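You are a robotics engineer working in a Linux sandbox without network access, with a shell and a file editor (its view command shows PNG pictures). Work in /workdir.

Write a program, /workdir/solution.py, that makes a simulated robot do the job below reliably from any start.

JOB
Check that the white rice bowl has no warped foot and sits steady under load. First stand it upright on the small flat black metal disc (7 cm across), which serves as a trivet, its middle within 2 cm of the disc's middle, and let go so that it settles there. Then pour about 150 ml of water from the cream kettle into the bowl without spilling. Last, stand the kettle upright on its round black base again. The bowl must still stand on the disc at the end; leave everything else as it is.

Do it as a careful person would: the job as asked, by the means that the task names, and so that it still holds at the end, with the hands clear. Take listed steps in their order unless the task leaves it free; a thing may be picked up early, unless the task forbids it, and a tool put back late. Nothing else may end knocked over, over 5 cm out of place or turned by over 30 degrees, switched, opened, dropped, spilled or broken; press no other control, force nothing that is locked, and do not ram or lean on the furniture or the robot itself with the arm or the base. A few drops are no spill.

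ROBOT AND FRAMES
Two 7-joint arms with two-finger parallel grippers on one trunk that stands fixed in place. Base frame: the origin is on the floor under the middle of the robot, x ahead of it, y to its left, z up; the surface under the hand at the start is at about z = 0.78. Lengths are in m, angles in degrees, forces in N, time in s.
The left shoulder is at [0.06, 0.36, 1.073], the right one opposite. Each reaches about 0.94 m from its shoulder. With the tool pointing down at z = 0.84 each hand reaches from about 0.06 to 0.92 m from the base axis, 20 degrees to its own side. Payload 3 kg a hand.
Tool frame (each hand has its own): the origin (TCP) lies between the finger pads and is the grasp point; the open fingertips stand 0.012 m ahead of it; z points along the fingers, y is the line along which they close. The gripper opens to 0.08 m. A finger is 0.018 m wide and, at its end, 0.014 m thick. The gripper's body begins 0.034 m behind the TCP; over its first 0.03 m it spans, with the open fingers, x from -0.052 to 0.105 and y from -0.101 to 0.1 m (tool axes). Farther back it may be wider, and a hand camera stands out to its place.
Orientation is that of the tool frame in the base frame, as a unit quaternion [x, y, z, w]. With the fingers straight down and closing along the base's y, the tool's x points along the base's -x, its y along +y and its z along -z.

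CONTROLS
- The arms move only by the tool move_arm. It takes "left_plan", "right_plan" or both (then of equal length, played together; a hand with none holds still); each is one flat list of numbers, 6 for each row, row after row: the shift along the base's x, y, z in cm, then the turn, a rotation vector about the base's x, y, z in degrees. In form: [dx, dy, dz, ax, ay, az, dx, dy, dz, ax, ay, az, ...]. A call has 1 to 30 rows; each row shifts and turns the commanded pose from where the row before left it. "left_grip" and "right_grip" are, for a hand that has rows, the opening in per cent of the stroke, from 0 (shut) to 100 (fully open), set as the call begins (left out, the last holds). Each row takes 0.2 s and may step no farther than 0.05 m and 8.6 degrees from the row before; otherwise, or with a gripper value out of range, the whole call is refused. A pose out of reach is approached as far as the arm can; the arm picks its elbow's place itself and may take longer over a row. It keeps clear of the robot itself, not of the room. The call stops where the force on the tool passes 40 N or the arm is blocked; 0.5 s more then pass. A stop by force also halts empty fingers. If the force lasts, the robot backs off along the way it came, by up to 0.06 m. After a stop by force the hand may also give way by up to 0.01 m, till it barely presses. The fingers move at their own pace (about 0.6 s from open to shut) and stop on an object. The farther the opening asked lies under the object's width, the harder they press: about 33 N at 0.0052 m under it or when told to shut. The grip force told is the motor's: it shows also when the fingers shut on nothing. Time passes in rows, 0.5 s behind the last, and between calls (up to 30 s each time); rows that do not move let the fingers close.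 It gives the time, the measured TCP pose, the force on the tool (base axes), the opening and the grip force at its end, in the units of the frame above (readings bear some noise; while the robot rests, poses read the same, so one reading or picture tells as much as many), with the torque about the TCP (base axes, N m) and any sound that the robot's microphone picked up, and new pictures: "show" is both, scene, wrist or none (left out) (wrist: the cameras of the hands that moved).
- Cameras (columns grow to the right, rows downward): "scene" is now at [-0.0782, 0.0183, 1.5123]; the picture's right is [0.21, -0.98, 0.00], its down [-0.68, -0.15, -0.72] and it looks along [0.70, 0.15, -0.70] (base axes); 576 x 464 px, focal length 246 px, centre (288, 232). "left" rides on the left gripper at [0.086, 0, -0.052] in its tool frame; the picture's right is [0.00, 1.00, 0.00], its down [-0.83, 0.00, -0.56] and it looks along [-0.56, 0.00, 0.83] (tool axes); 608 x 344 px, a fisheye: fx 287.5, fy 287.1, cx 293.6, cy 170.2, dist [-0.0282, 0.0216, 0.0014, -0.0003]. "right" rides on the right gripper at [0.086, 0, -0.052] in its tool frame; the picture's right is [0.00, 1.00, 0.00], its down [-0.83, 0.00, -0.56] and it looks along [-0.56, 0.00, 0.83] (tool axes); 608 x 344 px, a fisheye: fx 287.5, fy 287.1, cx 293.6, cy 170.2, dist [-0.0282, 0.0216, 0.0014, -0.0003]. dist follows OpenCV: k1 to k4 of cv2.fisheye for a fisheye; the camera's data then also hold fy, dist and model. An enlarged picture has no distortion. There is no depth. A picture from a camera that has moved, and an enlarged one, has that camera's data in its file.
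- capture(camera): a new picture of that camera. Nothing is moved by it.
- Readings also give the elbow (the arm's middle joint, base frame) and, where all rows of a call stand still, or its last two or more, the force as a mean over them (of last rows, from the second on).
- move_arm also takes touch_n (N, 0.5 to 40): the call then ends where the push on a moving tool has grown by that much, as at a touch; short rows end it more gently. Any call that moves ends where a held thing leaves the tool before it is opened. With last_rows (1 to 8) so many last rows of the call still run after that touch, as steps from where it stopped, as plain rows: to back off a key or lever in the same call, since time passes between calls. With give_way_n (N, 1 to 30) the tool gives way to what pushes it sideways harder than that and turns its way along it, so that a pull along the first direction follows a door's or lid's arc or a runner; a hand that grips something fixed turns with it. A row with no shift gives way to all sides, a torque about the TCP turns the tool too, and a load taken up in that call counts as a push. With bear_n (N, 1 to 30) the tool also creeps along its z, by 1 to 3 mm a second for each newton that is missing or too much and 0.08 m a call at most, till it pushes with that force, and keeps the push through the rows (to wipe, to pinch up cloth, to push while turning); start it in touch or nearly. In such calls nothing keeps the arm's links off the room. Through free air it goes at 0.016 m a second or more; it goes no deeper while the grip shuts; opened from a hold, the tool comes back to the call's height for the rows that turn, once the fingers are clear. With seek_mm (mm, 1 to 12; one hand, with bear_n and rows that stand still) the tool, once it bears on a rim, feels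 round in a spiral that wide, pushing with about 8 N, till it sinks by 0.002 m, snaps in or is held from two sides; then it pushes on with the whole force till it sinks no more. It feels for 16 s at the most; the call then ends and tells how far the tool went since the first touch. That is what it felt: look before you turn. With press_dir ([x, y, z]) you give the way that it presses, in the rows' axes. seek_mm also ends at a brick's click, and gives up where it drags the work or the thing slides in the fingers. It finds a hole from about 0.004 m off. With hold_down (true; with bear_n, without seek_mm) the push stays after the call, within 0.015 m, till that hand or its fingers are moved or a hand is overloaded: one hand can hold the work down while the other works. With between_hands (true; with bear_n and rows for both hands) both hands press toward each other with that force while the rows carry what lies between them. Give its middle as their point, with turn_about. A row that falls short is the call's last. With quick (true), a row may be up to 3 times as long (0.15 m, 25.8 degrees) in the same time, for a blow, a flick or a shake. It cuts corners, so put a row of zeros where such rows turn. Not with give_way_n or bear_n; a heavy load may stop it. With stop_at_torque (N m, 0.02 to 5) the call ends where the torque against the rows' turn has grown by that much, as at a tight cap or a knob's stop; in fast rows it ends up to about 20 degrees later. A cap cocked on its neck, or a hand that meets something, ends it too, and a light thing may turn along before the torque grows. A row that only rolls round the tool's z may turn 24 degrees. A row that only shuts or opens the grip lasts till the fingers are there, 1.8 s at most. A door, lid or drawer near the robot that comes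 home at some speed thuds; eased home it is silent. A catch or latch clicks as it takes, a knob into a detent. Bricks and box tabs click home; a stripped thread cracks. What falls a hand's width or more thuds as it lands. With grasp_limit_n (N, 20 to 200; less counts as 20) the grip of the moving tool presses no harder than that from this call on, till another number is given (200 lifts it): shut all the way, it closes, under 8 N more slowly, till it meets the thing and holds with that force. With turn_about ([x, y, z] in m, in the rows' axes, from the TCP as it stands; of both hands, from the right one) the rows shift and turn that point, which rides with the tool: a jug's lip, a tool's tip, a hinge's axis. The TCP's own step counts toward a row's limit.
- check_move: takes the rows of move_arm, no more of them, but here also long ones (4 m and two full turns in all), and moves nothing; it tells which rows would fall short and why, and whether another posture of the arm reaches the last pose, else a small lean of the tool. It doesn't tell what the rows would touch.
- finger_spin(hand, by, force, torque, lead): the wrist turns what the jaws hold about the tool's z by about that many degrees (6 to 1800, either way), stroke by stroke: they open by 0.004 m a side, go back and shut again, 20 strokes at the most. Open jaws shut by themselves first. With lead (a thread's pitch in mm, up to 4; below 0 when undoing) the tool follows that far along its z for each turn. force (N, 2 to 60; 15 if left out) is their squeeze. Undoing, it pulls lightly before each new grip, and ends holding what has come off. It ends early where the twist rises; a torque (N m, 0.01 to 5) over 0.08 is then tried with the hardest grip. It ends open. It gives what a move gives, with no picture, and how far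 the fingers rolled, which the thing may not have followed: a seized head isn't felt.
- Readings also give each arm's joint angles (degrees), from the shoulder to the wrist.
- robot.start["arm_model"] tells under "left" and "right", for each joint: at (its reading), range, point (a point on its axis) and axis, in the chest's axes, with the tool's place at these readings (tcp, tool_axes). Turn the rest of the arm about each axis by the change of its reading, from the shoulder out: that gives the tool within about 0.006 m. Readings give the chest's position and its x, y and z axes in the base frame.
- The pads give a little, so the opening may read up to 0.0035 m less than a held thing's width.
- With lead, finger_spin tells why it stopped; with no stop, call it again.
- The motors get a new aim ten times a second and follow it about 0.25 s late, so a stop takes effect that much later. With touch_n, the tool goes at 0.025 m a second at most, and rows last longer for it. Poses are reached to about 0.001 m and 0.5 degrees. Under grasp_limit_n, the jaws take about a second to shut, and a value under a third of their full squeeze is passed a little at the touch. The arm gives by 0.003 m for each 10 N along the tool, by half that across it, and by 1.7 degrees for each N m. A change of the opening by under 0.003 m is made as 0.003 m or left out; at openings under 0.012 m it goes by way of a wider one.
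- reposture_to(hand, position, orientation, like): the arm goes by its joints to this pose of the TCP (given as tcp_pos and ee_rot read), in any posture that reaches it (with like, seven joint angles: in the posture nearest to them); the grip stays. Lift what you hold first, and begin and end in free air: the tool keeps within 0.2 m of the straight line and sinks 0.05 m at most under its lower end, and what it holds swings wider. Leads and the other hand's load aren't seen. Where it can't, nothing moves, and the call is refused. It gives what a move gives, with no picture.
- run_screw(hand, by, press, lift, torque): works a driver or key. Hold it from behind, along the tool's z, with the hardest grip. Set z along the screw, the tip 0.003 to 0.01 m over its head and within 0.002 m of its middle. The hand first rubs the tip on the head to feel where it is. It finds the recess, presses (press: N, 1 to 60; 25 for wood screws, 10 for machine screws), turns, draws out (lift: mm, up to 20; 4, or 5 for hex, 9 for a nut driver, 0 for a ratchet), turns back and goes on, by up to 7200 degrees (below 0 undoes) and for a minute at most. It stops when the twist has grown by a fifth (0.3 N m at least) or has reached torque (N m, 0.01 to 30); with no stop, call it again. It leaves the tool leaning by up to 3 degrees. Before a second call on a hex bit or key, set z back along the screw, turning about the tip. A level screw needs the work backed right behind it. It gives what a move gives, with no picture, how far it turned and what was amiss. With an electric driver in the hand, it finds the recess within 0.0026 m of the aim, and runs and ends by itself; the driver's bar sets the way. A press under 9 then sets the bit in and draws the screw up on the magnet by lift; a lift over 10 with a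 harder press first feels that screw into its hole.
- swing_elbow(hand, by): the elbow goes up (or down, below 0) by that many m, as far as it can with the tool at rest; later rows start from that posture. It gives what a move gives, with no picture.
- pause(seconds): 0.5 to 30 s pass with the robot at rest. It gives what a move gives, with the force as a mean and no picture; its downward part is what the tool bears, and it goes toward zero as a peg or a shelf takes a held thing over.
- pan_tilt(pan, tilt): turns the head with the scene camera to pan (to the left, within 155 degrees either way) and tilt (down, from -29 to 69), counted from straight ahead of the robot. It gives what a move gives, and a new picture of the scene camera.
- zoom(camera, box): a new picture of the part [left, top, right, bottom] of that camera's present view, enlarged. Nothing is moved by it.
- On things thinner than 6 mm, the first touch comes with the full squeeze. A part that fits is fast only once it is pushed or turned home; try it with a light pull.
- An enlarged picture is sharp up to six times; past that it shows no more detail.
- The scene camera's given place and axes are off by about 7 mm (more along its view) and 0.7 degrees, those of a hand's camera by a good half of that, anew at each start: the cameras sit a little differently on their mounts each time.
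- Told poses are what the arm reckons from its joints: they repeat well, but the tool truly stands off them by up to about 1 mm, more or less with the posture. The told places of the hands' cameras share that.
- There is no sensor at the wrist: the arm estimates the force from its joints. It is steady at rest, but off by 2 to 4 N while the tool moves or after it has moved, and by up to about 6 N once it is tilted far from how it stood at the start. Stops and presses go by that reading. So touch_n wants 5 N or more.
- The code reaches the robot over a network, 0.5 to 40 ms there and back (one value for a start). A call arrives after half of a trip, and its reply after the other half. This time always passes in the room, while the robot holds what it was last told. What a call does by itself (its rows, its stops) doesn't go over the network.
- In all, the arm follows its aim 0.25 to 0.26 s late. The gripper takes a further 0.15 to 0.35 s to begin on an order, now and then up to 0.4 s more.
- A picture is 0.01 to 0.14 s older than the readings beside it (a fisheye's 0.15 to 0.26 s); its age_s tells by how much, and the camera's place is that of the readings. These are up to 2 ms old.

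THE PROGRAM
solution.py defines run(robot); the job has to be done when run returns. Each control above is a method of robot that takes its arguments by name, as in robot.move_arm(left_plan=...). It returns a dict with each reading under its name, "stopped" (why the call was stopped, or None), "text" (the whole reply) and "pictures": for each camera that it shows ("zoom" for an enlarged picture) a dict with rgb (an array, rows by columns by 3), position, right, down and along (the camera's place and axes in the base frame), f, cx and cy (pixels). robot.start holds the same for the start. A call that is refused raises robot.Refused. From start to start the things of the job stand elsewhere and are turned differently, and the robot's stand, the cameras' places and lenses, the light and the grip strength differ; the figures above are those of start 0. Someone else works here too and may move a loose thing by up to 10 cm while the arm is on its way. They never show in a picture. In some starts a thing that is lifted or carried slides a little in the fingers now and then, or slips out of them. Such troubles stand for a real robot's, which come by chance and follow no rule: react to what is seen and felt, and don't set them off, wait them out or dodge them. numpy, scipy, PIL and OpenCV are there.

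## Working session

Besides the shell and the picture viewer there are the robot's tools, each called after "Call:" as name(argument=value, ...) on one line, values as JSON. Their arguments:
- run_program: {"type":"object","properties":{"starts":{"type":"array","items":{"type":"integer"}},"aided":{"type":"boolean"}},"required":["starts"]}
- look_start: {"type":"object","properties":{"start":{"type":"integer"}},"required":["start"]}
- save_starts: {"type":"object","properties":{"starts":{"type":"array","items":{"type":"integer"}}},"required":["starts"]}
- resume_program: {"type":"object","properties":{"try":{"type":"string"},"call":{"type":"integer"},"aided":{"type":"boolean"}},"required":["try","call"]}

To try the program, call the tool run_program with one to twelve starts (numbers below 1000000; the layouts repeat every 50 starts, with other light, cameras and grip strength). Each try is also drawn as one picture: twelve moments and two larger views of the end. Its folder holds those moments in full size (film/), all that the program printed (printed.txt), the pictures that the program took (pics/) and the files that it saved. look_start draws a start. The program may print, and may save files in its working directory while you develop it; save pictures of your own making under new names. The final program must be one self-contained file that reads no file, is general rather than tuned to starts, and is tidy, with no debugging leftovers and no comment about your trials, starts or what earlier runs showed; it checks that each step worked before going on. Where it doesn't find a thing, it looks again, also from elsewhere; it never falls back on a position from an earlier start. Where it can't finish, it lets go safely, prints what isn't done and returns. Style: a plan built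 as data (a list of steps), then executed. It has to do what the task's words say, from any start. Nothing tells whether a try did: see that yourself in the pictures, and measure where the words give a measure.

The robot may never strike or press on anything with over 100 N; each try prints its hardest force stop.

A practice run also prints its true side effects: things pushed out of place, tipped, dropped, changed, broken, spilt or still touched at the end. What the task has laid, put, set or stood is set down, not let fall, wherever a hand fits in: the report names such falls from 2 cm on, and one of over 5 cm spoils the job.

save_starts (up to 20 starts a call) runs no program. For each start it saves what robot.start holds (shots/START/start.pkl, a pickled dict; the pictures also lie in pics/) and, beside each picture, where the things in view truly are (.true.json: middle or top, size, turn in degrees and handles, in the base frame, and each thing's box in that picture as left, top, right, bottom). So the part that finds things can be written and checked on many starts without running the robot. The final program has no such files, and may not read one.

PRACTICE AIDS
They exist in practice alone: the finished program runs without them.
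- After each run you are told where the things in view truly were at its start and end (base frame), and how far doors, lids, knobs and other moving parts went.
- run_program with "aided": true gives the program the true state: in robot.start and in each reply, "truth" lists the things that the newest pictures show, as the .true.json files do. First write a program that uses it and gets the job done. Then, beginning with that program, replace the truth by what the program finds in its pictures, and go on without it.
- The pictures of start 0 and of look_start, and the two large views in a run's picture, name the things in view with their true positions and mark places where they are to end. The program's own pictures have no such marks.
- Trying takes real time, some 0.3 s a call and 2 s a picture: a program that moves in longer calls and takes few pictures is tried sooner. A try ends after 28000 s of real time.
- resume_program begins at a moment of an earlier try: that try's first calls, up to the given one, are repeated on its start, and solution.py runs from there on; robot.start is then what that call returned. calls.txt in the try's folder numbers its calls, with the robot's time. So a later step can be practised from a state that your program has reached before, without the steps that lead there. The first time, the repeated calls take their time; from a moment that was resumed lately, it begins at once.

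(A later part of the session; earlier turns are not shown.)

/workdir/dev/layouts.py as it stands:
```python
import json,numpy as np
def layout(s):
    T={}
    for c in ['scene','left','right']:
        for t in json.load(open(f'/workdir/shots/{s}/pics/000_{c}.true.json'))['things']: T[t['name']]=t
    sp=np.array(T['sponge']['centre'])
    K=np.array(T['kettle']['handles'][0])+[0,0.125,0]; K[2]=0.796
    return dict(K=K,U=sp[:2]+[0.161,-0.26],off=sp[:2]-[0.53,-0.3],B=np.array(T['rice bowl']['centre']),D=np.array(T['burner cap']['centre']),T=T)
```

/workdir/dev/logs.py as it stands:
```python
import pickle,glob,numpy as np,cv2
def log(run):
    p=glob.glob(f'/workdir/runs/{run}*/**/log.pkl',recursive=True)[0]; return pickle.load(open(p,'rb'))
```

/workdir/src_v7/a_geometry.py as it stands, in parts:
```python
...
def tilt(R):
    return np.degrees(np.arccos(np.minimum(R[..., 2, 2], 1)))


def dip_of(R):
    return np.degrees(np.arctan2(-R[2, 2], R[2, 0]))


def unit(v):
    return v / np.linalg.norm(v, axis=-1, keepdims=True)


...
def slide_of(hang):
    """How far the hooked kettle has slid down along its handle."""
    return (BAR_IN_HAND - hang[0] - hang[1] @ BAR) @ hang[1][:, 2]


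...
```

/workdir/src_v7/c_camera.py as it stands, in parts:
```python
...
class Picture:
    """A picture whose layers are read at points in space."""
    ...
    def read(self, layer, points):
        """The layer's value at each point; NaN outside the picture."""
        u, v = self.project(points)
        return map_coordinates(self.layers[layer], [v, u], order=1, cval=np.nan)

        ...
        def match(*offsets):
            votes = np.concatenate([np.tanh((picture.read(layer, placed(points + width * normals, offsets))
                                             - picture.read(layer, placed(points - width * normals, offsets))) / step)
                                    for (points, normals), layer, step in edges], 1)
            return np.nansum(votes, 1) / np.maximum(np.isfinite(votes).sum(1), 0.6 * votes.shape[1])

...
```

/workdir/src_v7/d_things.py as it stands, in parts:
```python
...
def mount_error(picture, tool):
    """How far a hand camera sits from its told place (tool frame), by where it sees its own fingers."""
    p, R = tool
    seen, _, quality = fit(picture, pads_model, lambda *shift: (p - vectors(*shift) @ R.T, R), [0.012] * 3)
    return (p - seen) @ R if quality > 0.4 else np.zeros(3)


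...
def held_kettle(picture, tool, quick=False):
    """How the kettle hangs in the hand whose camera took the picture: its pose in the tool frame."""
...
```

Call:
run_program(starts=[503,504,513,525,509,516,502,535,518,533,510,547])

```text
start 503: the program ran to its end; ended at 259 s after 164 calls; force stops 0; side effects: none; picture: runs/068_start503/film.png
truly, at the start (base frame, m): rice bowl middle [0.621, 0.127, 0.812], turned 157.0 degrees; burner cap middle [0.481, 0.113, 0.788], turned -179.0 degrees; kettle middle [0.79, -0.097, 0.894], turned -90.0 degrees; microwave power dial middle [0.59, 0.547, 0.974], turned to 180.0 degrees (shut 0.0, open 180.0); sponge middle [0.53, -0.3, 0.795]; kettle lid middle [0.791, -0.069, 0.995], turned to -0.0 degrees (shut 0.0, open 82.0); kettle switch middle [0.693, -0.121, 0.818], turned to -0.0 degrees (shut 0.0, open 14.0); microwave timer dial middle [0.59, 0.547, 0.877], turned to -0.0 degrees (shut 0.0, open 300.0); urn tap lever middle [0.535, -0.56, 0.953], turned to 0.0 degrees (shut 0.0, open 60.0); urn heat dial middle [0.582, -0.5, 0.831], turned to 180.0 degrees (shut 180.0, open 0.0); mug middle [0.713, 0.418, 0.828], turned -80.0 degrees; urn lid middle [0.691, -0.56, 1.187], turned -90.0 degrees; urn middle [0.665, -0.56, 0.975], turned -90.0 degrees; kettle base middle [0.79, -0.066, 0.791], turned -90.0 degrees; mug middle [0.846, 0.293, 0.828], turned -103.0 degrees
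truly, at the end (base frame, m): rice bowl middle [0.488, 0.108, 0.828], turned 146.0 degrees; burner cap middle [0.481, 0.113, 0.788], turned -179.0 degrees; kettle middle [0.76, -0.075, 0.894], turned -163.0 degrees; urn lid middle [0.691, -0.56, 1.187], turned -90.0 degrees; urn tap lever middle [0.535, -0.56, 0.953], turned to 0.0 degrees (shut 0.0, open 60.0); microwave power dial middle [0.59, 0.547, 0.974], turned to 180.0 degrees (shut 0.0, open 180.0)
truly, parts that move: microwave power dial turns from 0 (shut) to 180 (open) degrees: 180 at the start, 180 to 180 on the way, 180 at the end; kettle lid turns from 0 (shut) to 82 (open) degrees: -0 at the start, -0 to -0 on the way, -0 at the end; kettle switch turns from 0 (shut) to 14 (open) degrees: -0 at the start, -0 to -0 on the way, 0 at the end; microwave timer dial turns from 0 (shut) to 300 (open) degrees: -0 at the start, -0 to -0 on the way, -0 at the end; urn tap lever turns from 0 (shut) to 60 (open) degrees: 0 at the start, 0 to 0 on the way, 0 at the end; urn heat dial turns from 180 (shut) to 0 (open) degrees: 180 at the start, 180 to 180 on the way, 180 at the end
Done: the bowl stands on the disc with about 164 ml, the kettle on its base.

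start 504: the program ran to its end; ended at 440 s after 279 calls; force stops 0; side effects: none; picture: runs/068_start504/film.png
truly, at the start (base frame, m): rice bowl middle [0.555, 0.112, 0.812], turned 132.0 degrees; burner cap middle [0.379, -0.144, 0.788], turned -19.0 degrees; kettle middle [0.79, -0.369, 0.894], turned -90.0 degrees; sponge middle [0.53, -0.35, 0.795]; kettle lid middle [0.791, -0.341, 0.995], turned to -0.0 degrees (shut 0.0, open 82.0); urn tap lever middle [0.535, -0.61, 0.953], turned to 0.0 degrees (shut 0.0, open 60.0); kettle switch middle [0.693, -0.393, 0.818], turned to -0.0 degrees (shut 0.0, open 14.0); mug middle [0.713, 0.146, 0.828], turned -80.0 degrees; urn heat dial middle [0.582, -0.55, 0.831], turned to 180.0 degrees (shut 180.0, open 0.0); microwave power dial middle [0.59, 0.497, 0.974], turned to 180.0 degrees (shut 0.0, open 180.0); urn lid middle [0.691, -0.61, 1.187], turned -90.0 degrees
truly, at the end (base frame, m): rice bowl middle [0.386, -0.147, 0.828], turned 92.0 degrees; burner cap middle [0.379, -0.144, 0.788], turned -19.0 degrees; kettle middle [0.78, -0.316, 0.894], turned 121.0 degrees; urn lid middle [0.691, -0.61, 1.187], turned -90.0 degrees; urn tap lever middle [0.535, -0.61, 0.953], turned to 0.0 degrees (shut 0.0, open 60.0); microwave power dial middle [0.59, 0.497, 0.974], turned to 180.0 degrees (shut 0.0, open 180.0)
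truly, parts that move: kettle lid turns from 0 (shut) to 82 (open) degrees: -0 at the start, -0 to 3 on the way, -0 at the end; urn tap lever turns from 0 (shut) to 60 (open) degrees: 0 at the start, 0 to 0 on the way, 0 at the end; kettle switch turns from 0 (shut) to 14 (open) degrees: -0 at the start, -0 to -0 on the way, 0 at the end; urn heat dial turns from 180 (shut) to 0 (open) degrees: 180 at the start, 180 to 180 on the way, 180 at the end; microwave power dial turns from 0 (shut) to 180 (open) degrees: 180 at the start, 180 to 180 on the way, 180 at the end; microwave timer dial turns from 0 (shut) to 300 (open) degrees: -0 at the start, -0 to -0 on the way, -0 at the end
Done: the bowl stands on the disc with about 146 ml, the kettle on its base.

start 513: the program ran to its end; ended at 417 s after 222 calls; force stops 0; side effects: none; picture: runs/068_start513/film.png
truly, at the start (base frame, m): rice bowl middle [0.654, -0.075, 0.812], turned -124.0 degrees; burner cap middle [0.537, 0.219, 0.788], turned 61.0 degrees; kettle middle [0.84, -0.325, 0.894], turned -90.0 degrees; mug middle [0.763, 0.19, 0.828], turned -80.0 degrees; urn tap lever middle [0.585, -0.56, 0.953], turned to 0.0 degrees (shut 0.0, open 60.0); microwave power dial middle [0.64, 0.547, 0.974], turned to 180.0 degrees (shut 0.0, open 180.0); urn lid middle [0.741, -0.56, 1.187], turned -90.0 degrees; sponge middle [0.58, -0.3, 0.795]; microwave timer dial middle [0.64, 0.547, 0.877], turned to -0.0 degrees (shut 0.0, open 300.0); mug middle [0.899, 0.189, 0.828], turned -92.0 degrees; urn heat dial middle [0.632, -0.5, 0.831], turned to 180.0 degrees (shut 180.0, open 0.0); mug middle [0.896, 0.065, 0.828], turned -103.0 degrees; kettle lid middle [0.841, -0.297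, 0.995], turned to -0.0 degrees (shut 0.0, open 82.0)
truly, at the end (base frame, m): rice bowl middle [0.537, 0.221, 0.828], turned -95.0 degrees; burner cap middle [0.537, 0.219, 0.788], turned 61.0 degrees; kettle middle [0.822, -0.271, 0.894], turned 129.0 degrees; urn tap lever middle [0.585, -0.56, 0.953], turned to 0.0 degrees (shut 0.0, open 60.0); urn lid middle [0.741, -0.56, 1.187], turned -90.0 degrees; microwave power dial middle [0.64, 0.547, 0.974], turned to 180.0 degrees (shut 0.0, open 180.0)
truly, parts that move: urn tap lever turns from 0 (shut) to 60 (open) degrees: 0 at the start, 0 to 0 on the way, 0 at the end; microwave power dial turns from 0 (shut) to 180 (open) degrees: 180 at the start, 180 to 180 on the way, 180 at the end; microwave timer dial turns from 0 (shut) to 300 (open) degrees: -0 at the start, -0 to -0 on the way, -0 at the end; urn heat dial turns from 180 (shut) to 0 (open) degrees: 180 at the start, 180 to 180 on the way, 180 at the end; kettle lid turns from 0 (shut) to 82 (open) degrees: -0 at the start, -0 to 2.2 on the way, -0 at the end; kettle switch turns from 0 (shut) to 14 (open) degrees: -0 at the start, -0 to -0 on the way, 0 at the end; tea table right drawer slides from 0 (shut) to 320 (open) mm: 0 at the start, 0 to 0 on the way, 0 at the end; lunch box lid turns from 0 (shut) to 105 (open) degrees: -0 at the start, -0 to -0 on the way, -0 at the end
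Could not pick up the bowl: the bowl is not where it should be.
Done: the bowl stands on the disc with about 156 ml, the kettle on its base.

start 525: the program ran to its end; ended at 406 s after 264 calls; force stops 0; side effects: none; picture: runs/068_start525/film.png
truly, at the start (base frame, m): rice bowl middle [0.655, -0.087, 0.812], turned -166.0 degrees; burner cap middle [0.465, -0.102, 0.788], turned 49.0 degrees; kettle middle [0.79, -0.329, 0.894], turned -90.0 degrees; urn tap lever middle [0.535, -0.56, 0.953], turned to 0.0 degrees (shut 0.0, open 60.0); urn lid middle [0.691, -0.56, 1.187], turned -90.0 degrees; kettle lid middle [0.791, -0.301, 0.995], turned to -0.0 degrees (shut 0.0, open 82.0); urn heat dial middle [0.582, -0.5, 0.831], turned to 180.0 degrees (shut 180.0, open 0.0); mug middle [0.713, 0.186, 0.828], turned -80.0 degrees; sponge middle [0.53, -0.3, 0.795]; kettle switch middle [0.693, -0.353, 0.818], turned to -0.0 degrees (shut 0.0, open 14.0); urn middle [0.665, -0.56, 0.975], turned -90.0 degrees; mug middle [0.846, 0.061, 0.828], turned -103.0 degrees; mug middle [0.851, -0.065, 0.828], turned -86.0 degrees; mug middle [0.849, 0.185, 0.828], turned -92.0 degrees; tea towel middle [0.371, -0.603, 0.781], its own corners [[0.291, -0.45, 0.782], [0.289, -0.746, 0.781], [0.442, -0.753, 0.781], [0.444, -0.457, 0.782]], 100% lying open; kettle base middle [0.79, -0.298, 0.791], turned -90.0 degrees
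truly, at the end (base frame, m): rice bowl middle [0.477, -0.111, 0.827], turned 159.0 degrees; burner cap middle [0.465, -0.102, 0.788], turned 49.0 degrees; kettle middle [0.776, -0.273, 0.894], turned 122.0 degrees; urn lid middle [0.691, -0.56, 1.187], turned -90.0 degrees; urn tap lever middle [0.535, -0.56, 0.953], turned to 0.0 degrees (shut 0.0, open 60.0); microwave power dial middle [0.59, 0.547, 0.974], turned to 180.0 degrees (shut 0.0, open 180.0)
truly, parts that move: urn tap lever turns from 0 (shut) to 60 (open) degrees: 0 at the start, 0 to 0 on the way, 0 at the end; kettle lid turns from 0 (shut) to 82 (open) degrees: -0 at the start, -0 to 2.4 on the way, -0 at the end; urn heat dial turns from 180 (shut) to 0 (open) degrees: 180 at the start, 180 to 180 on the way, 180 at the end; kettle switch turns from 0 (shut) to 14 (open) degrees: -0 at the start, -0 to -0 on the way, 0 at the end; microwave power dial turns from 0 (shut) to 180 (open) degrees: 180 at the start, 180 to 180 on the way, 180 at the end; microwave timer dial turns from 0 (shut) to 300 (open) degrees: -0 at the start, -0 to -0 on the way, -0 at the end
Could not carry the bowl to the disc: the right arm stopped: stopped in row 5 (right hand): the held thing left the tool; the commanded pose is now the measured one.
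Done: the bowl stands on the disc with about 163 ml, the kettle on its base.

start 509: the program ran to its end; ended at 300 s after 163 calls; force stops 0; side effects: none; picture: runs/068_start509/film.png
truly, at the start (base frame, m): rice bowl middle [0.775, 0.202, 0.812], turned 99.0 degrees; burner cap middle [0.363, 0.291, 0.788], turned 91.0 degrees; kettle middle [0.88, -0.123, 0.894], turned -90.0 degrees; kettle lid middle [0.881, -0.095, 0.995], turned to -0.0 degrees (shut 0.0, open 82.0); kettle switch middle [0.783, -0.147, 0.818], turned to -0.0 degrees (shut 0.0, open 14.0); sponge middle [0.53, -0.25, 0.795]; microwave power dial middle [0.59, 0.597, 0.974], turned to 180.0 degrees (shut 0.0, open 180.0); kettle base middle [0.88, -0.092, 0.791], turned -90.0 degrees; microwave timer dial middle [0.59, 0.597, 0.877], turned to -0.0 degrees (shut 0.0, open 300.0); urn lid middle [0.691, -0.51, 1.187], turned -90.0 degrees; urn heat dial middle [0.582, -0.45, 0.831], turned to 180.0 degrees (shut 180.0, open 0.0); mug middle [0.803, 0.392, 0.828], turned -80.0 degrees; urn tap lever middle [0.535, -0.51, 0.953], turned to 0.0 degrees (shut 0.0, open 60.0); urn middle [0.665, -0.51, 0.975], turned -90.0 degrees
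truly, at the end (base frame, m): rice bowl middle [0.368, 0.292, 0.828], turned 178.0 degrees; burner cap middle [0.363, 0.291, 0.788], turned 90.0 degrees; kettle middle [0.849, -0.093, 0.894], turned -178.0 degrees; urn lid middle [0.691, -0.51, 1.187], turned -90.0 degrees; urn tap lever middle [0.535, -0.51, 0.953], turned to 0.0 degrees (shut 0.0, open 60.0); microwave power dial middle [0.59, 0.597, 0.974], turned to 180.0 degrees (shut 0.0, open 180.0)
truly, parts that move: kettle lid turns from 0 (shut) to 82 (open) degrees: -0 at the start, -0 to -0 on the way, -0 at the end; kettle switch turns from 0 (shut) to 14 (open) degrees: -0 at the start, -0 to -0 on the way, 0 at the end; microwave power dial turns from 0 (shut) to 180 (open) degrees: 180 at the start, 180 to 180 on the way, 180 at the end; microwave timer dial turns from 0 (shut) to 300 (open) degrees: -0 at the start, -0 to -0 on the way, -0 at the end; urn heat dial turns from 180 (shut) to 0 (open) degrees: 180 at the start, 180 to 180 on the way, 180 at the end; urn tap lever turns from 0 (shut) to 60 (open) degrees: 0 at the start, 0 to 0 on the way, 0 at the end
Done: the bowl stands on the disc with about 150 ml, the kettle on its base.

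start 516: the program ran to its end; ended at 301 s after 176 calls; force stops 0; side effects: none; picture: runs/068_start516/film.png
truly, at the start (base frame, m): rice bowl middle [0.606, 0.137, 0.812], turned -32.0 degrees; burner cap middle [0.436, 0.174, 0.788], turned 123.0 degrees; kettle middle [0.879, -0.173, 0.894], turned -90.0 degrees; microwave power dial middle [0.64, 0.547, 0.974], turned to 180.0 degrees (shut 0.0, open 180.0); sponge middle [0.58, -0.3, 0.795]; kettle lid middle [0.88, -0.145, 0.995], turned to -0.0 degrees (shut 0.0, open 82.0); urn lid middle [0.741, -0.56, 1.187], turned -90.0 degrees; urn tap lever middle [0.585, -0.56, 0.953], turned to 0.0 degrees (shut 0.0, open 60.0); kettle switch middle [0.782, -0.197, 0.818], turned to -0.0 degrees (shut 0.0, open 14.0); microwave timer dial middle [0.64, 0.547, 0.877], turned to -0.0 degrees (shut 0.0, open 300.0)
truly, at the end (base frame, m): rice bowl middle [0.437, 0.17, 0.828], turned -12.0 degrees; burner cap middle [0.436, 0.174, 0.788], turned 122.0 degrees; kettle middle [0.859, -0.118, 0.894], turned 131.0 degrees; urn tap lever middle [0.585, -0.56, 0.953], turned to 0.0 degrees (shut 0.0, open 60.0); urn lid middle [0.741, -0.56, 1.187], turned -90.0 degrees; microwave power dial middle [0.64, 0.547, 0.974], turned to 180.0 degrees (shut 0.0, open 180.0)
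truly, parts that move: microwave power dial turns from 0 (shut) to 180 (open) degrees: 180 at the start, 180 to 180 on the way, 180 at the end; kettle lid turns from 0 (shut) to 82 (open) degrees: -0 at the start, -0 to -0 on the way, -0 at the end; urn tap lever turns from 0 (shut) to 60 (open) degrees: 0 at the start, 0 to 0 on the way, 0 at the end; kettle switch turns from 0 (shut) to 14 (open) degrees: -0 at the start, -0 to -0 on the way, 0 at the end; microwave timer dial turns from 0 (shut) to 300 (open) degrees: -0 at the start, -0 to -0 on the way, -0 at the end; urn heat dial turns from 180 (shut) to 0 (open) degrees: 180 at the start, 180 to 180 on the way, 180 at the end; lunch box lid turns from 0 (shut) to 105 (open) degrees: -0 at the start, -0 to -0 on the way, -0 at the end
Done: the bowl stands on the disc with about 154 ml, the kettle on its base.

start 502: the program ran to its end; ended at 293 s after 183 calls; force stops 0; side effects: none; picture: runs/068_start502/film.png
truly, at the start (base frame, m): rice bowl middle [0.607, 0.169, 0.812], turned 109.0 degrees; burner cap middle [0.371, 0.134, 0.788], turned 27.0 degrees; kettle middle [0.708, -0.123, 0.894], turned -90.0 degrees; kettle lid middle [0.709, -0.095, 0.995], turned to -0.0 degrees (shut 0.0, open 82.0); kettle switch middle [0.611, -0.147, 0.818], turned to -0.0 degrees (shut 0.0, open 14.0); urn lid middle [0.691, -0.51, 1.187], turned -90.0 degrees; sponge middle [0.53, -0.25, 0.795]; mug middle [0.631, 0.392, 0.828], turned -80.0 degrees; kettle base middle [0.708, -0.092, 0.791], turned -90.0 degrees; mug middle [0.764, 0.267, 0.828], turned -103.0 degrees; urn tap lever middle [0.535, -0.51, 0.953], turned to 0.0 degrees (shut 0.0, open 60.0); urn heat dial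 middle [0.582, -0.45, 0.831], turned to 180.0 degrees (shut 180.0, open 0.0); mug middle [0.769, 0.141, 0.828], turned -86.0 degrees; urn middle [0.665, -0.51, 0.975], turned -90.0 degrees; mug middle [0.767, 0.391, 0.828], turned -92.0 degrees; microwave power dial middle [0.59, 0.597, 0.974], turned to 180.0 degrees (shut 0.0, open 180.0)
truly, at the end (base frame, m): rice bowl middle [0.375, 0.141, 0.828], turned 171.0 degrees; burner cap middle [0.371, 0.134, 0.788], turned 27.0 degrees; kettle middle [0.69, -0.068, 0.894], turned 127.0 degrees; urn lid middle [0.691, -0.51, 1.187], turned -90.0 degrees; urn tap lever middle [0.535, -0.51, 0.953], turned to 0.0 degrees (shut 0.0, open 60.0); microwave power dial middle [0.59, 0.597, 0.974], turned to 180.0 degrees (shut 0.0, open 180.0)
truly, parts that move: kettle lid turns from 0 (shut) to 82 (open) degrees: -0 at the start, -0 to -0 on the way, -0 at the end; kettle switch turns from 0 (shut) to 14 (open) degrees: -0 at the start, -0 to -0 on the way, 0 at the end; urn tap lever turns from 0 (shut) to 60 (open) degrees: 0 at the start, 0 to 0 on the way, 0 at the end; urn heat dial turns from 180 (shut) to 0 (open) degrees: 180 at the start, 180 to 180 on the way, 180 at the end; microwave power dial turns from 0 (shut) to 180 (open) degrees: 180 at the start, 180 to 180 on the way, 180 at the end; microwave timer dial turns from 0 (shut) to 300 (open) degrees: -0 at the start, -0 to -0 on the way, -0 at the end
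Done: the bowl stands on the disc with about 155 ml, the kettle on its base.

start 535: the program ran to its end; ended at 289 s after 183 calls; force stops 0; side effects: none; picture: runs/068_start535/film.png
truly, at the start (base frame, m): rice bowl middle [0.506, 0.062, 0.812], turned 129.0 degrees; burner cap middle [0.356, 0.209, 0.788], turned 77.0 degrees; kettle middle [0.704, -0.173, 0.894], turned -90.0 degrees; kettle lid middle [0.705, -0.145, 0.995], turned to -0.0 degrees (shut 0.0, open 82.0); kettle switch middle [0.607, -0.197, 0.818], turned to -0.0 degrees (shut 0.0, open 14.0); kettle base middle [0.704, -0.142, 0.791], turned -90.0 degrees; sponge middle [0.53, -0.3, 0.795]; microwave power dial middle [0.59, 0.547, 0.974], turned to 180.0 degrees (shut 0.0, open 180.0); mug middle [0.627, 0.342, 0.828], turned -80.0 degrees; urn lid middle [0.691, -0.56, 1.187], turned -90.0 degrees; urn tap lever middle [0.535, -0.56, 0.953], turned to 0.0 degrees (shut 0.0, open 60.0); urn heat dial middle [0.582, -0.5, 0.831], turned to 180.0 degrees (shut 180.0, open 0.0); microwave timer dial middle [0.59, 0.547, 0.877], turned to -0.0 degrees (shut 0.0, open 300.0); mug middle [0.76, 0.217, 0.828], turned -103.0 degrees; urn middle [0.665, -0.56, 0.975], turned -90.0 degrees; mug middle [0.763, 0.341, 0.828], turned -92.0 degrees
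truly, at the end (base frame, m): rice bowl middle [0.362, 0.214, 0.828], turned 176.0 degrees; burner cap middle [0.356, 0.209, 0.788], turned 77.0 degrees; kettle middle [0.691, -0.117, 0.894], turned 120.0 degrees; urn lid middle [0.691, -0.56, 1.187], turned -90.0 degrees; urn tap lever middle [0.535, -0.56, 0.953], turned to 0.0 degrees (shut 0.0, open 60.0); microwave power dial middle [0.59, 0.547, 0.974], turned to 180.0 degrees (shut 0.0, open 180.0)
truly, parts that move: kettle lid turns from 0 (shut) to 82 (open) degrees: -0 at the start, -0 to -0 on the way, -0 at the end; kettle switch turns from 0 (shut) to 14 (open) degrees: -0 at the start, -0 to -0 on the way, 0 at the end; microwave power dial turns from 0 (shut) to 180 (open) degrees: 180 at the start, 180 to 180 on the way, 180 at the end; urn tap lever turns from 0 (shut) to 60 (open) degrees: 0 at the start, 0 to 0 on the way, 0 at the end; urn heat dial turns from 180 (shut) to 0 (open) degrees: 180 at the start, 180 to 180 on the way, 180 at the end; microwave timer dial turns from 0 (shut) to 300 (open) degrees: -0 at the start, -0 to -0 on the way, -0 at the end; lunch box lid turns from 0 (shut) to 105 (open) degrees: -0 at the start, -0 to -0 on the way, -0 at the end; microwave door turns from 0 (shut) to 100 (open) degrees: 0 at the start, 0 to 0 on the way, 0 at the end
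Done: the bowl stands on the disc with about 150 ml, the kettle on its base.

start 518: the program ran to its end; ended at 453 s after 242 calls; force stops 0; side effects: none; picture: runs/068_start518/film.png
truly, at the start (base frame, m): rice bowl middle [0.643, 0.044, 0.812], turned 35.0 degrees; burner cap middle [0.402, -0.124, 0.788], turned 101.0 degrees; kettle middle [0.84, -0.295, 0.894], turned -90.0 degrees; urn tap lever middle [0.585, -0.56, 0.953], turned to 0.0 degrees (shut 0.0, open 60.0); sponge middle [0.58, -0.3, 0.795]; urn heat dial middle [0.632, -0.5, 0.831], turned to 180.0 degrees (shut 180.0, open 0.0); kettle lid middle [0.841, -0.267, 0.995], turned to -0.0 degrees (shut 0.0, open 82.0); kettle switch middle [0.743, -0.319, 0.818], turned to -0.0 degrees (shut 0.0, open 14.0); mug middle [0.763, 0.22, 0.828], turned -80.0 degrees
truly, at the end (base frame, m): rice bowl middle [0.41, -0.126, 0.828], turned -2.0 degrees; burner cap middle [0.402, -0.124, 0.788], turned 101.0 degrees; kettle middle [0.825, -0.241, 0.894], turned 124.0 degrees; urn tap lever middle [0.585, -0.56, 0.953], turned to 0.0 degrees (shut 0.0, open 60.0); urn lid middle [0.741, -0.56, 1.187], turned -90.0 degrees; microwave power dial middle [0.64, 0.547, 0.974], turned to 180.0 degrees (shut 0.0, open 180.0)
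truly, parts that move: urn tap lever turns from 0 (shut) to 60 (open) degrees: 0 at the start, 0 to 0 on the way, 0 at the end; urn heat dial turns from 180 (shut) to 0 (open) degrees: 180 at the start, 180 to 180 on the way, 180 at the end; kettle lid turns from 0 (shut) to 82 (open) degrees: -0 at the start, -0 to 1.9 on the way, -0 at the end; kettle switch turns from 0 (shut) to 14 (open) degrees: -0 at the start, -0 to -0 on the way, 0 at the end; microwave power dial turns from 0 (shut) to 180 (open) degrees: 180 at the start, 180 to 180 on the way, 180 at the end
Could not pour 150 ml into the bowl: the kettle is not where it should be.
Done: the bowl stands on the disc with about 141 ml, the kettle on its base.

start 533: the program ran to its end; ended at 408 s after 208 calls; force stops 0; side effects: none; picture: runs/068_start533/film.png
truly, at the start (base frame, m): rice bowl middle [0.678, 0.018, 0.812], turned -163.0 degrees; burner cap middle [0.503, -0.146, 0.788], turned -138.0 degrees; kettle middle [0.84, -0.311, 0.894], turned -90.0 degrees; kettle base top [0.84, -0.28, 0.797], turned 0.0 degrees; urn tap lever middle [0.585, -0.56, 0.953], turned to 0.0 degrees (shut 0.0, open 60.0); microwave power dial middle [0.64, 0.547, 0.974], turned to 180.0 degrees (shut 0.0, open 180.0); sponge middle [0.58, -0.3, 0.795]; urn heat dial middle [0.632, -0.5, 0.831], turned to 180.0 degrees (shut 180.0, open 0.0); lunch box lid middle [0.477, 0.72, 0.847], turned to -0.0 degrees (shut 0.0, open 105.0); microwave timer dial middle [0.64, 0.547, 0.877], turned to -0.0 degrees (shut 0.0, open 300.0); kettle switch middle [0.743, -0.335, 0.818], turned to -0.0 degrees (shut 0.0, open 14.0); kettle lid middle [0.841, -0.283, 0.995], turned to -0.0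 degrees (shut 0.0, open 82.0); urn middle [0.715, -0.56, 0.975], turned -90.0 degrees; tea towel middle [0.421, -0.603, 0.781], its own corners [[0.341, -0.45, 0.782], [0.339, -0.746, 0.781], [0.492, -0.753, 0.781], [0.494, -0.457, 0.782]], 100% lying open; lunch box middle [0.48, 0.72, 0.801], turned -85.0 degrees; microwave door middle [0.668, 0.776, 0.921], turned to 0.0 degrees (shut 0.0, open 100.0)
truly, at the end (base frame, m): rice bowl middle [0.508, -0.147, 0.828], turned 163.0 degrees; burner cap middle [0.503, -0.146, 0.788], turned -138.0 degrees; kettle middle [0.822, -0.256, 0.894], turned 128.0 degrees; urn tap lever middle [0.585, -0.56, 0.953], turned to 0.0 degrees (shut 0.0, open 60.0); urn lid middle [0.741, -0.56, 1.187], turned -90.0 degrees; microwave power dial middle [0.64, 0.547, 0.974], turned to 180.0 degrees (shut 0.0, open 180.0)
truly, parts that move: urn tap lever turns from 0 (shut) to 60 (open) degrees: 0 at the start, 0 to 0 on the way, 0 at the end; microwave power dial turns from 0 (shut) to 180 (open) degrees: 180 at the start, 180 to 180 on the way, 180 at the end; urn heat dial turns from 180 (shut) to 0 (open) degrees: 180 at the start, 180 to 180 on the way, 180 at the end; lunch box lid turns from 0 (shut) to 105 (open) degrees: -0 at the start, -0 to -0 on the way, -0 at the end; microwave timer dial turns from 0 (shut) to 300 (open) degrees: -0 at the start, -0 to -0 on the way, -0 at the end; kettle switch turns from 0 (shut) to 14 (open) degrees: -0 at the start, -0 to -0 on the way, 0 at the end; kettle lid turns from 0 (shut) to 82 (open) degrees: -0 at the start, -0 to 2 on the way, -0 at the end; microwave door turns from 0 (shut) to 100 (open) degrees: 0 at the start, 0 to 0 on the way, 0 at the end
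Could not pick up the bowl: the bowl is not where it should be.
Done: the bowl stands on the disc with about 147 ml, the kettle on its base.

start 510: the program ran to its end; ended at 296 s after 171 calls; force stops 0; side effects: none; picture: runs/068_start510/film.png
truly, at the start (base frame, m): rice bowl middle [0.669, -0.053, 0.812], turned 39.0 degrees; burner cap middle [0.421, -0.044, 0.788], turned 74.0 degrees; kettle middle [0.88, -0.223, 0.894], turned -90.0 degrees; urn tap lever middle [0.535, -0.61, 0.953], turned to 0.0 degrees (shut 0.0, open 60.0); urn lid middle [0.691, -0.61, 1.187], turned -90.0 degrees; sponge middle [0.53, -0.35, 0.795]; urn heat dial middle [0.582, -0.55, 0.831], turned to 180.0 degrees (shut 180.0, open 0.0); urn middle [0.665, -0.61, 0.975], turned -90.0 degrees; microwave power dial middle [0.59, 0.497, 0.974], turned to 180.0 degrees (shut 0.0, open 180.0); mug middle [0.803, 0.292, 0.828], turned -80.0 degrees; kettle switch middle [0.783, -0.247, 0.818], turned to -0.0 degrees (shut 0.0, open 14.0); microwave timer dial middle [0.59, 0.497, 0.877], turned to -0.0 degrees (shut 0.0, open 300.0); kettle lid middle [0.881, -0.195, 0.995], turned to -0.0 degrees (shut 0.0, open 82.0); tea towel middle [0.371, -0.653, 0.781], its own corners [[0.291, -0.5, 0.782], [0.289, -0.796, 0.781], [0.442, -0.803, 0.781], [0.444, -0.507, 0.782]], 100% lying open
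truly, at the end (base frame, m): rice bowl middle [0.425, -0.046, 0.828], turned 22.0 degrees; burner cap middle [0.421, -0.044, 0.788], turned 74.0 degrees; kettle middle [0.86, -0.17, 0.894], turned 135.0 degrees; urn lid middle [0.691, -0.61, 1.187], turned -90.0 degrees; urn tap lever middle [0.535, -0.61, 0.953], turned to 0.0 degrees (shut 0.0, open 60.0); microwave power dial middle [0.59, 0.497, 0.974], turned to 180.0 degrees (shut 0.0, open 180.0)
truly, parts that move: urn tap lever turns from 0 (shut) to 60 (open) degrees: 0 at the start, 0 to 0 on the way, 0 at the end; urn heat dial turns from 180 (shut) to 0 (open) degrees: 180 at the start, 180 to 180 on the way, 180 at the end; microwave power dial turns from 0 (shut) to 180 (open) degrees: 180 at the start, 180 to 180 on the way, 180 at the end; kettle switch turns from 0 (shut) to 14 (open) degrees: -0 at the start, -0 to -0 on the way, 0 at the end; microwave timer dial turns from 0 (shut) to 300 (open) degrees: -0 at the start, -0 to -0 on the way, -0 at the end; kettle lid turns from 0 (shut) to 82 (open) degrees: -0 at the start, -0 to -0 on the way, -0 at the end
Done: the bowl stands on the disc with about 149 ml, the kettle on its base.

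start 547: the program ran to its end; ended at 306 s after 182 calls; force stops 0; side effects: none; picture: runs/068_start547/film.png
truly, at the start (base frame, m): rice bowl middle [0.639, 0.076, 0.812], turned -165.0 degrees; burner cap middle [0.439, 0.242, 0.788], turned -53.0 degrees; kettle middle [0.84, -0.112, 0.894], turned -90.0 degrees; sponge middle [0.58, -0.3, 0.795]; kettle lid middle [0.841, -0.084, 0.995], turned to -0.0 degrees (shut 0.0, open 82.0); microwave power dial middle [0.64, 0.547, 0.974], turned to 180.0 degrees (shut 0.0, open 180.0); kettle switch middle [0.743, -0.136, 0.818], turned to -0.0 degrees (shut 0.0, open 14.0); urn tap lever middle [0.585, -0.56, 0.953], turned to 0.0 degrees (shut 0.0, open 60.0); microwave timer dial middle [0.64, 0.547, 0.877], turned to -0.0 degrees (shut 0.0, open 300.0); urn lid middle [0.741, -0.56, 1.187], turned -90.0 degrees
truly, at the end (base frame, m): rice bowl middle [0.442, 0.241, 0.828], turned -125.0 degrees; burner cap middle [0.439, 0.242, 0.788], turned -54.0 degrees; kettle middle [0.809, -0.086, 0.894], turned -175.0 degrees; urn tap lever middle [0.585, -0.56, 0.953], turned to 0.0 degrees (shut 0.0, open 60.0); urn lid middle [0.741, -0.56, 1.187], turned -90.0 degrees; microwave power dial middle [0.64, 0.547, 0.974], turned to 180.0 degrees (shut 0.0, open 180.0)
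truly, parts that move: kettle lid turns from 0 (shut) to 82 (open) degrees: -0 at the start, -0 to -0 on the way, -0 at the end; microwave power dial turns from 0 (shut) to 180 (open) degrees: 180 at the start, 180 to 180 on the way, 180 at the end; kettle switch turns from 0 (shut) to 14 (open) degrees: -0 at the start, -0 to -0 on the way, 0 at the end; urn tap lever turns from 0 (shut) to 60 (open) degrees: 0 at the start, 0 to 0 on the way, 0 at the end; microwave timer dial turns from 0 (shut) to 300 (open) degrees: -0 at the start, -0 to -0 on the way, -0 at the end; urn heat dial turns from 180 (shut) to 0 (open) degrees: 180 at the start, 180 to 180 on the way, 180 at the end
Could not pick up the bowl: the bowl is not where it should be.
Done: the bowl stands on the disc with about 148 ml, the kettle on its base.
```

```bash
cd /workdir; export OMP_NUM_THREADS=1; ls runs/068_start518/pics | grep png | tr '\n' ' ' | cut -c1-1800; echo; ls runs/068_start525/pics | grep png | tr '\n' ' ' | cut -c1-900; cat dev/mont.py
```

```text
000_left.png 000_right.png 000_scene.png 004_scene.png 005_zoom.png 006_zoom.png 007_zoom.png 016_right.png 018_right.png 023_right.png 027_right.png 031_right.png 033_right.png 041_right.png 044_zoom.png 045_scene.png 046_zoom.png 047_zoom.png 058_right.png 060_right.png 068_right.png 079_right.png 081_right.png 089_right.png 102_right.png 104_right.png 112_right.png 114_scene.png 115_zoom.png 116_zoom.png 118_zoom.png 119_zoom.png 123_right.png 126_right.png 132_right.png 136_right.png 137_right.png 138_right.png 139_zoom.png 140_right.png 141_zoom.png 142_right.png 144_zoom.png 145_right.png 146_zoom.png 147_right.png 148_zoom.png 149_right.png 150_zoom.png 151_right.png 152_zoom.png 153_right.png 154_zoom.png 155_right.png 156_zoom.png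 157_right.png 158_zoom.png 159_right.png 160_zoom.png 161_right.png 163_zoom.png 164_right.png 165_zoom.png 166_right.png 167_zoom.png 168_right.png 169_zoom.png 170_right.png 174_right.png 176_right.png 184_scene.png 185_zoom.png 186_zoom.png 189_scene.png 190_zoom.png 191_zoom.png 193_zoom.png 194_zoom.png 197_right.png 201_right.png 206_right.png 210_right.png 211_right.png 212_right.png 213_zoom.png 214_right.png 215_zoom.png 216_right.png 217_zoom.png 218_right.png 220_zoom.png 221_right.png 222_zoom.png 223_right.png 224_zoom.png 225_right.png 226_zoom.png 227_right.png 228_zoom.png 229_right.png 230_zoom.png 231_right.png 232_zoom.png 233_right.png 234_zoom.png 235_right.png 236_zoom.png 237_right.png 238_zoom.png 239_right.png 240_zoom.png 241_right.png 242_zoom.png 243_right.png 244_zoom.png 245_right.png 247_zoom.png 248_right.png 249_zoom.png 251_zoom.png 253_zoom.png 255_zoom.png 258_right.png 259_zoom.png 262_zoom.png 265_right.png 267_right.png 272_right.png 276_scene.png 277_zoom.png 278_zoom.png 

000_left.png 000_right.png 000_scene.png 005_scene.png 006_zoom.png 007_zoom.png 008_zoom.png 017_right.png 019_right.png 024_right.png 034_scene.png 035_zoom.png 036_zoom.png 037_zoom.png 046_right.png 048_right.png 053_right.png 057_right.png 060_right.png 063_right.png 071_right.png 074_zoom.png 075_scene.png 076_zoom.png 077_zoom.png 088_right.png 090_right.png 098_right.png 107_right.png 109_right.png 116_right.png 125_right.png 127_right.png 134_right.png 142_right.png 144_right.png 152_right.png 154_scene.png 155_zoom.png 156_zoom.png 158_zoom.png 159_zoom.png 163_left.png 166_left.png 172_left.png 175_left.png 176_left.png 178_left.png 179_zoom.png 180_left.png 181_zoom.png 182_left.png 183_zoom.png 184_left.png 185_zoom.png 186_left.png 187_zoom.png 188_left.png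 189_zoom.png 190_left.png 191_zoom.png 192_left.png 193_zoom.png 194_left.png 195_zoom.png 196_left.png 198_zoom.png 1
import sys, cv2, numpy as np
def mont(paths, out, cols=3, scale=1.0, labels=None):
    ims=[]
    for i,p in enumerate(paths):
        im=cv2.imread(p) if isinstance(p,str) else p
        if scale!=1: im=cv2.resize(im,None,fx=scale,fy=scale,interpolation=cv2.INTER_AREA if scale<1 else cv2.INTER_CUBIC)
        im=im.copy()
        if labels: cv2.putText(im,str(labels[i]),(5,20),0,0.6,(0,0,255),2)
        ims.append(im)
    h=max(i.shape[0] for i in ims); w=max(i.shape[1] for i in ims)
    rows=(len(ims)+cols-1)//cols
    M=np.zeros((rows*h,cols*w,3),np.uint8)
    for k,im in enumerate(ims):
        r,c=divmod(k,cols); M[r*h:r*h+im.shape[0],c*w:c*w+im.shape[1]]=im
    cv2.imwrite(out,M)
if __name__=='__main__':
    out=sys.argv[1]; cols=int(sys.argv[2]); sc=float(sys.argv[3]); P=sys.argv[4:]
    mont(P,out,cols,sc,[p[-22:] for p in P])
```

```bash
cd /workdir/runs/068_start518/pics; python /workdir/dev/mont.py /tmp/m.png 4 0.6 136_right.png 157_right.png 166_right.png 168_right.png 170_right.png 174_right.png 176_right.png 248_right.png 167_zoom.png 169_zoom.png 193_zoom.png 259_zoom.png; cd ../../068_start525/pics;  python /workdir/dev/mont.py /tmp/m2.png 4 0.6 060_right.png 063_right.png 071_right.png 074_zoom.png 158_zoom.png $(ls *zoom.png | tail -2) $(ls *zoom.png | tail -4 | head -1)
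```

```text
(no output)
```

View /tmp/m.png

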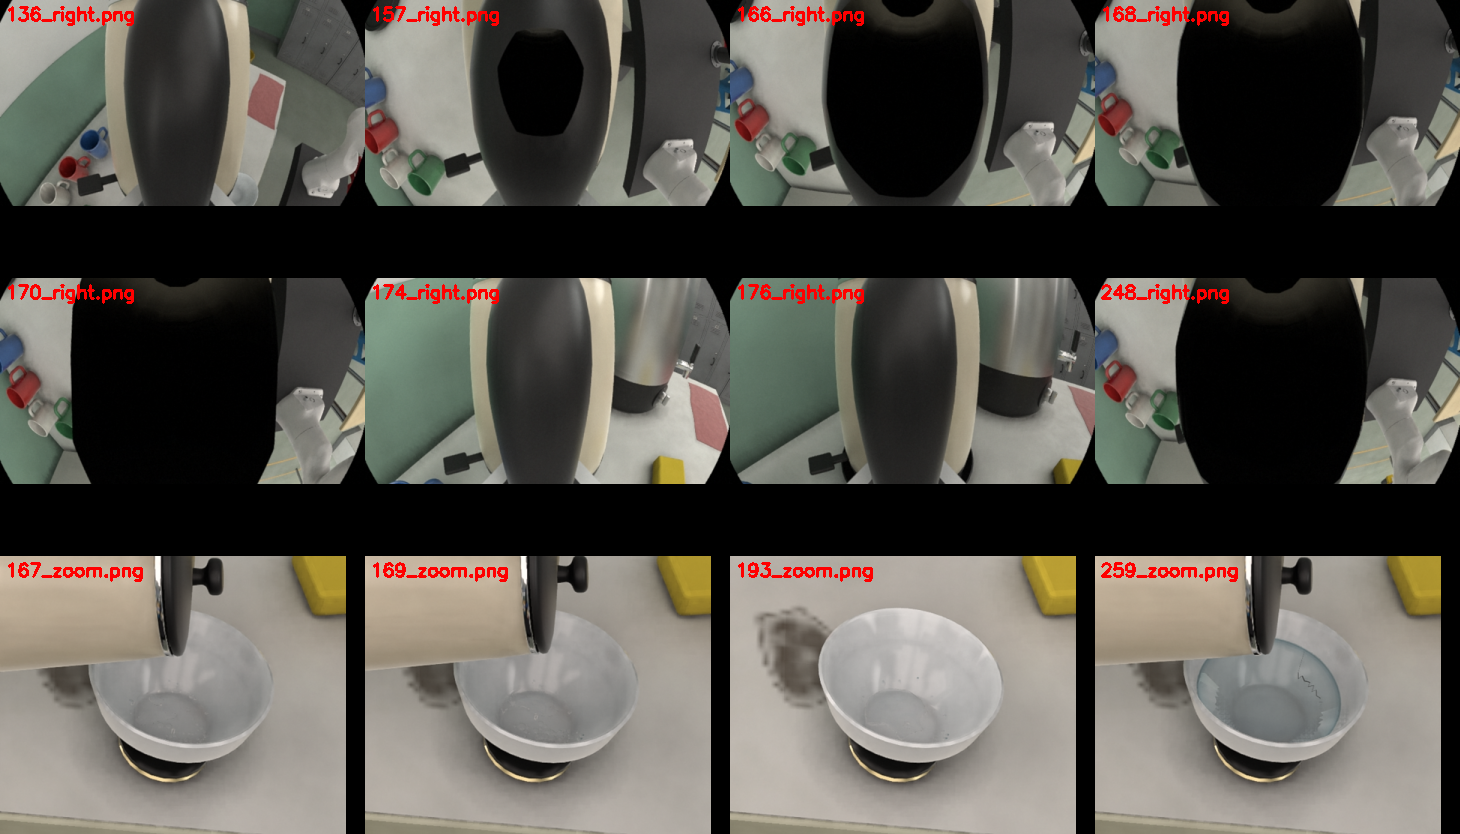

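View /tmp/m2.png

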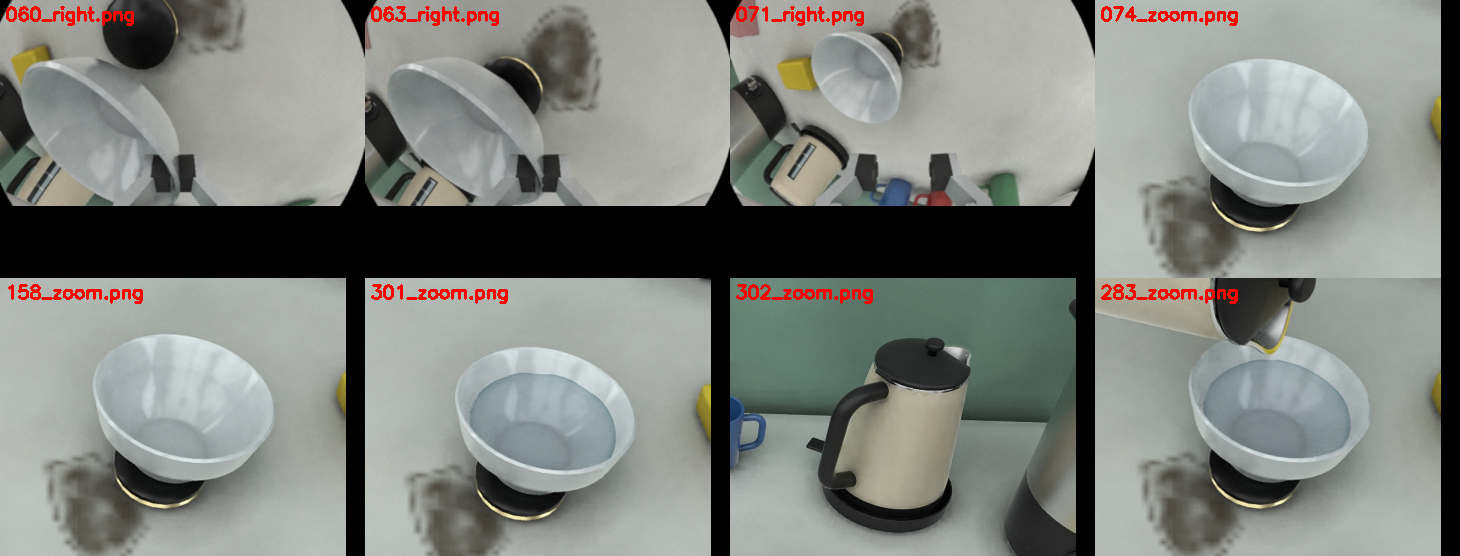

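```bash
cd /workdir; export OMP_NUM_THREADS=1; cat > dev/hk2.py <<'E'
exec(open('/workdir/dev/v0.py').read())
import json
CAM=np.array([[0,1,0],[-.83,0,-.56],[-.56,0,.83]]); CAM=unit(CAM)
def load(f,m=None):
    d=json.load(open(f[:-4]+'.json')); d['rgb']=cv2.imread(f)[:,:,::-1]
    A=np.array([d['right'],d['down'],d['along']]); R=A.T@CAM; p=np.array(d['position'])-R@(0.086,0,-0.052)
    return Picture(d,0 if m is None else R@m),(p,R)
if __name__=='__main__':
  run,hand,a,b=sys.argv[1:5]; D=f'/workdir/runs/{run}/pics/'
  m=mount_error(*load(D+f'000_{hand}.png'))
  Q=[]
  def accepted(name,match,visible=1): Q.append(match[2]); return match[:2]
  for f in sorted(glob.glob(D+f'*_{hand}.png')):
    n=int(f.split('/')[-1][:3])
    if int(a)<=n<=int(b):
        P,t=load(f,m); h=held_kettle(P,t,True); K=t[1]@h[1]
        print(n,'dip %.1f tilt %.1f lean %.1f slide %.0f q %.2f'%(dip_of(t[1]),tilt(K),tilt(K)-dip_of(t[1]),1000*slide_of(h),Q[-1]))
E
python dev/hk2.py 068_start518 right 150 170;  python dev/hk2.py 068_start518 right 232 258; cat dev/cb.py | cut -c1-250
```

```text
151 dip 63.5 tilt 66.7 lean 3.2 slide -2 q 0.54
153 dip 66.5 tilt 66.4 lean -0.1 slide -1 q 0.51
155 dip 69.4 tilt 66.2 lean -3.2 slide -0 q 0.44
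157 dip 72.6 tilt 69.6 lean -3.0 slide -2 q 0.42
159 dip 75.4 tilt 72.1 lean -3.3 slide -2 q 0.42
161 dip 78.5 tilt 75.2 lean -3.3 slide -2 q 0.42
164 dip 81.0 tilt 76.9 lean -4.1 slide -2 q 0.37
166 dip 84.1 tilt 76.8 lean -7.4 slide -1 q 0.30
168 dip 87.0 tilt 78.8 lean -8.2 slide -4 q 0.22
170 dip 90.4 tilt 73.5 lean -16.9 slide -8 q 0.10
233 dip 75.3 tilt 72.0 lean -3.2 slide -0 q 0.43
235 dip 78.3 tilt 74.9 lean -3.4 slide -0 q 0.43
237 dip 81.4 tilt 76.2 lean -5.1 slide -2 q 0.34
239 dip 84.1 tilt 76.0 lean -8.1 slide 1 q 0.30
241 dip 87.3 tilt 77.5 lean -9.8 slide -0 q 0.22
243 dip 90.2 tilt 80.0 lean -10.2 slide -1 q 0.18
245 dip 93.4 tilt 81.1 lean -12.3 slide 3 q 0.17
248 dip 95.7 tilt 86.1 lean -9.6 slide -2 q 0.16
258 dip 90.0 tilt 80.2 lean -9.8 slide -2 q 0.17
exec(open('/workdir/dev/an.py').read())
for pat in sys.argv[1:]:
  for e in fits(pat):
    if e['tag'] in('bowl','disc') and e['hand'] and 'true' in e:
        h=min(HANDS,key=lambda h:np.linalg.norm(np.subtract(e['rd'][h+'_tcp_pos'],e['pic']['position'])))
        print(show(e),'foot %.0f'%(1000*(e['true'][2]-0.0315-TABLE)) if e['tag']=='bowl' else '','tcp %.0f'%(1000*(e['rd'][h+'_tcp_pos'][2]-TABLE)),'t',e['rd']['t'])
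```

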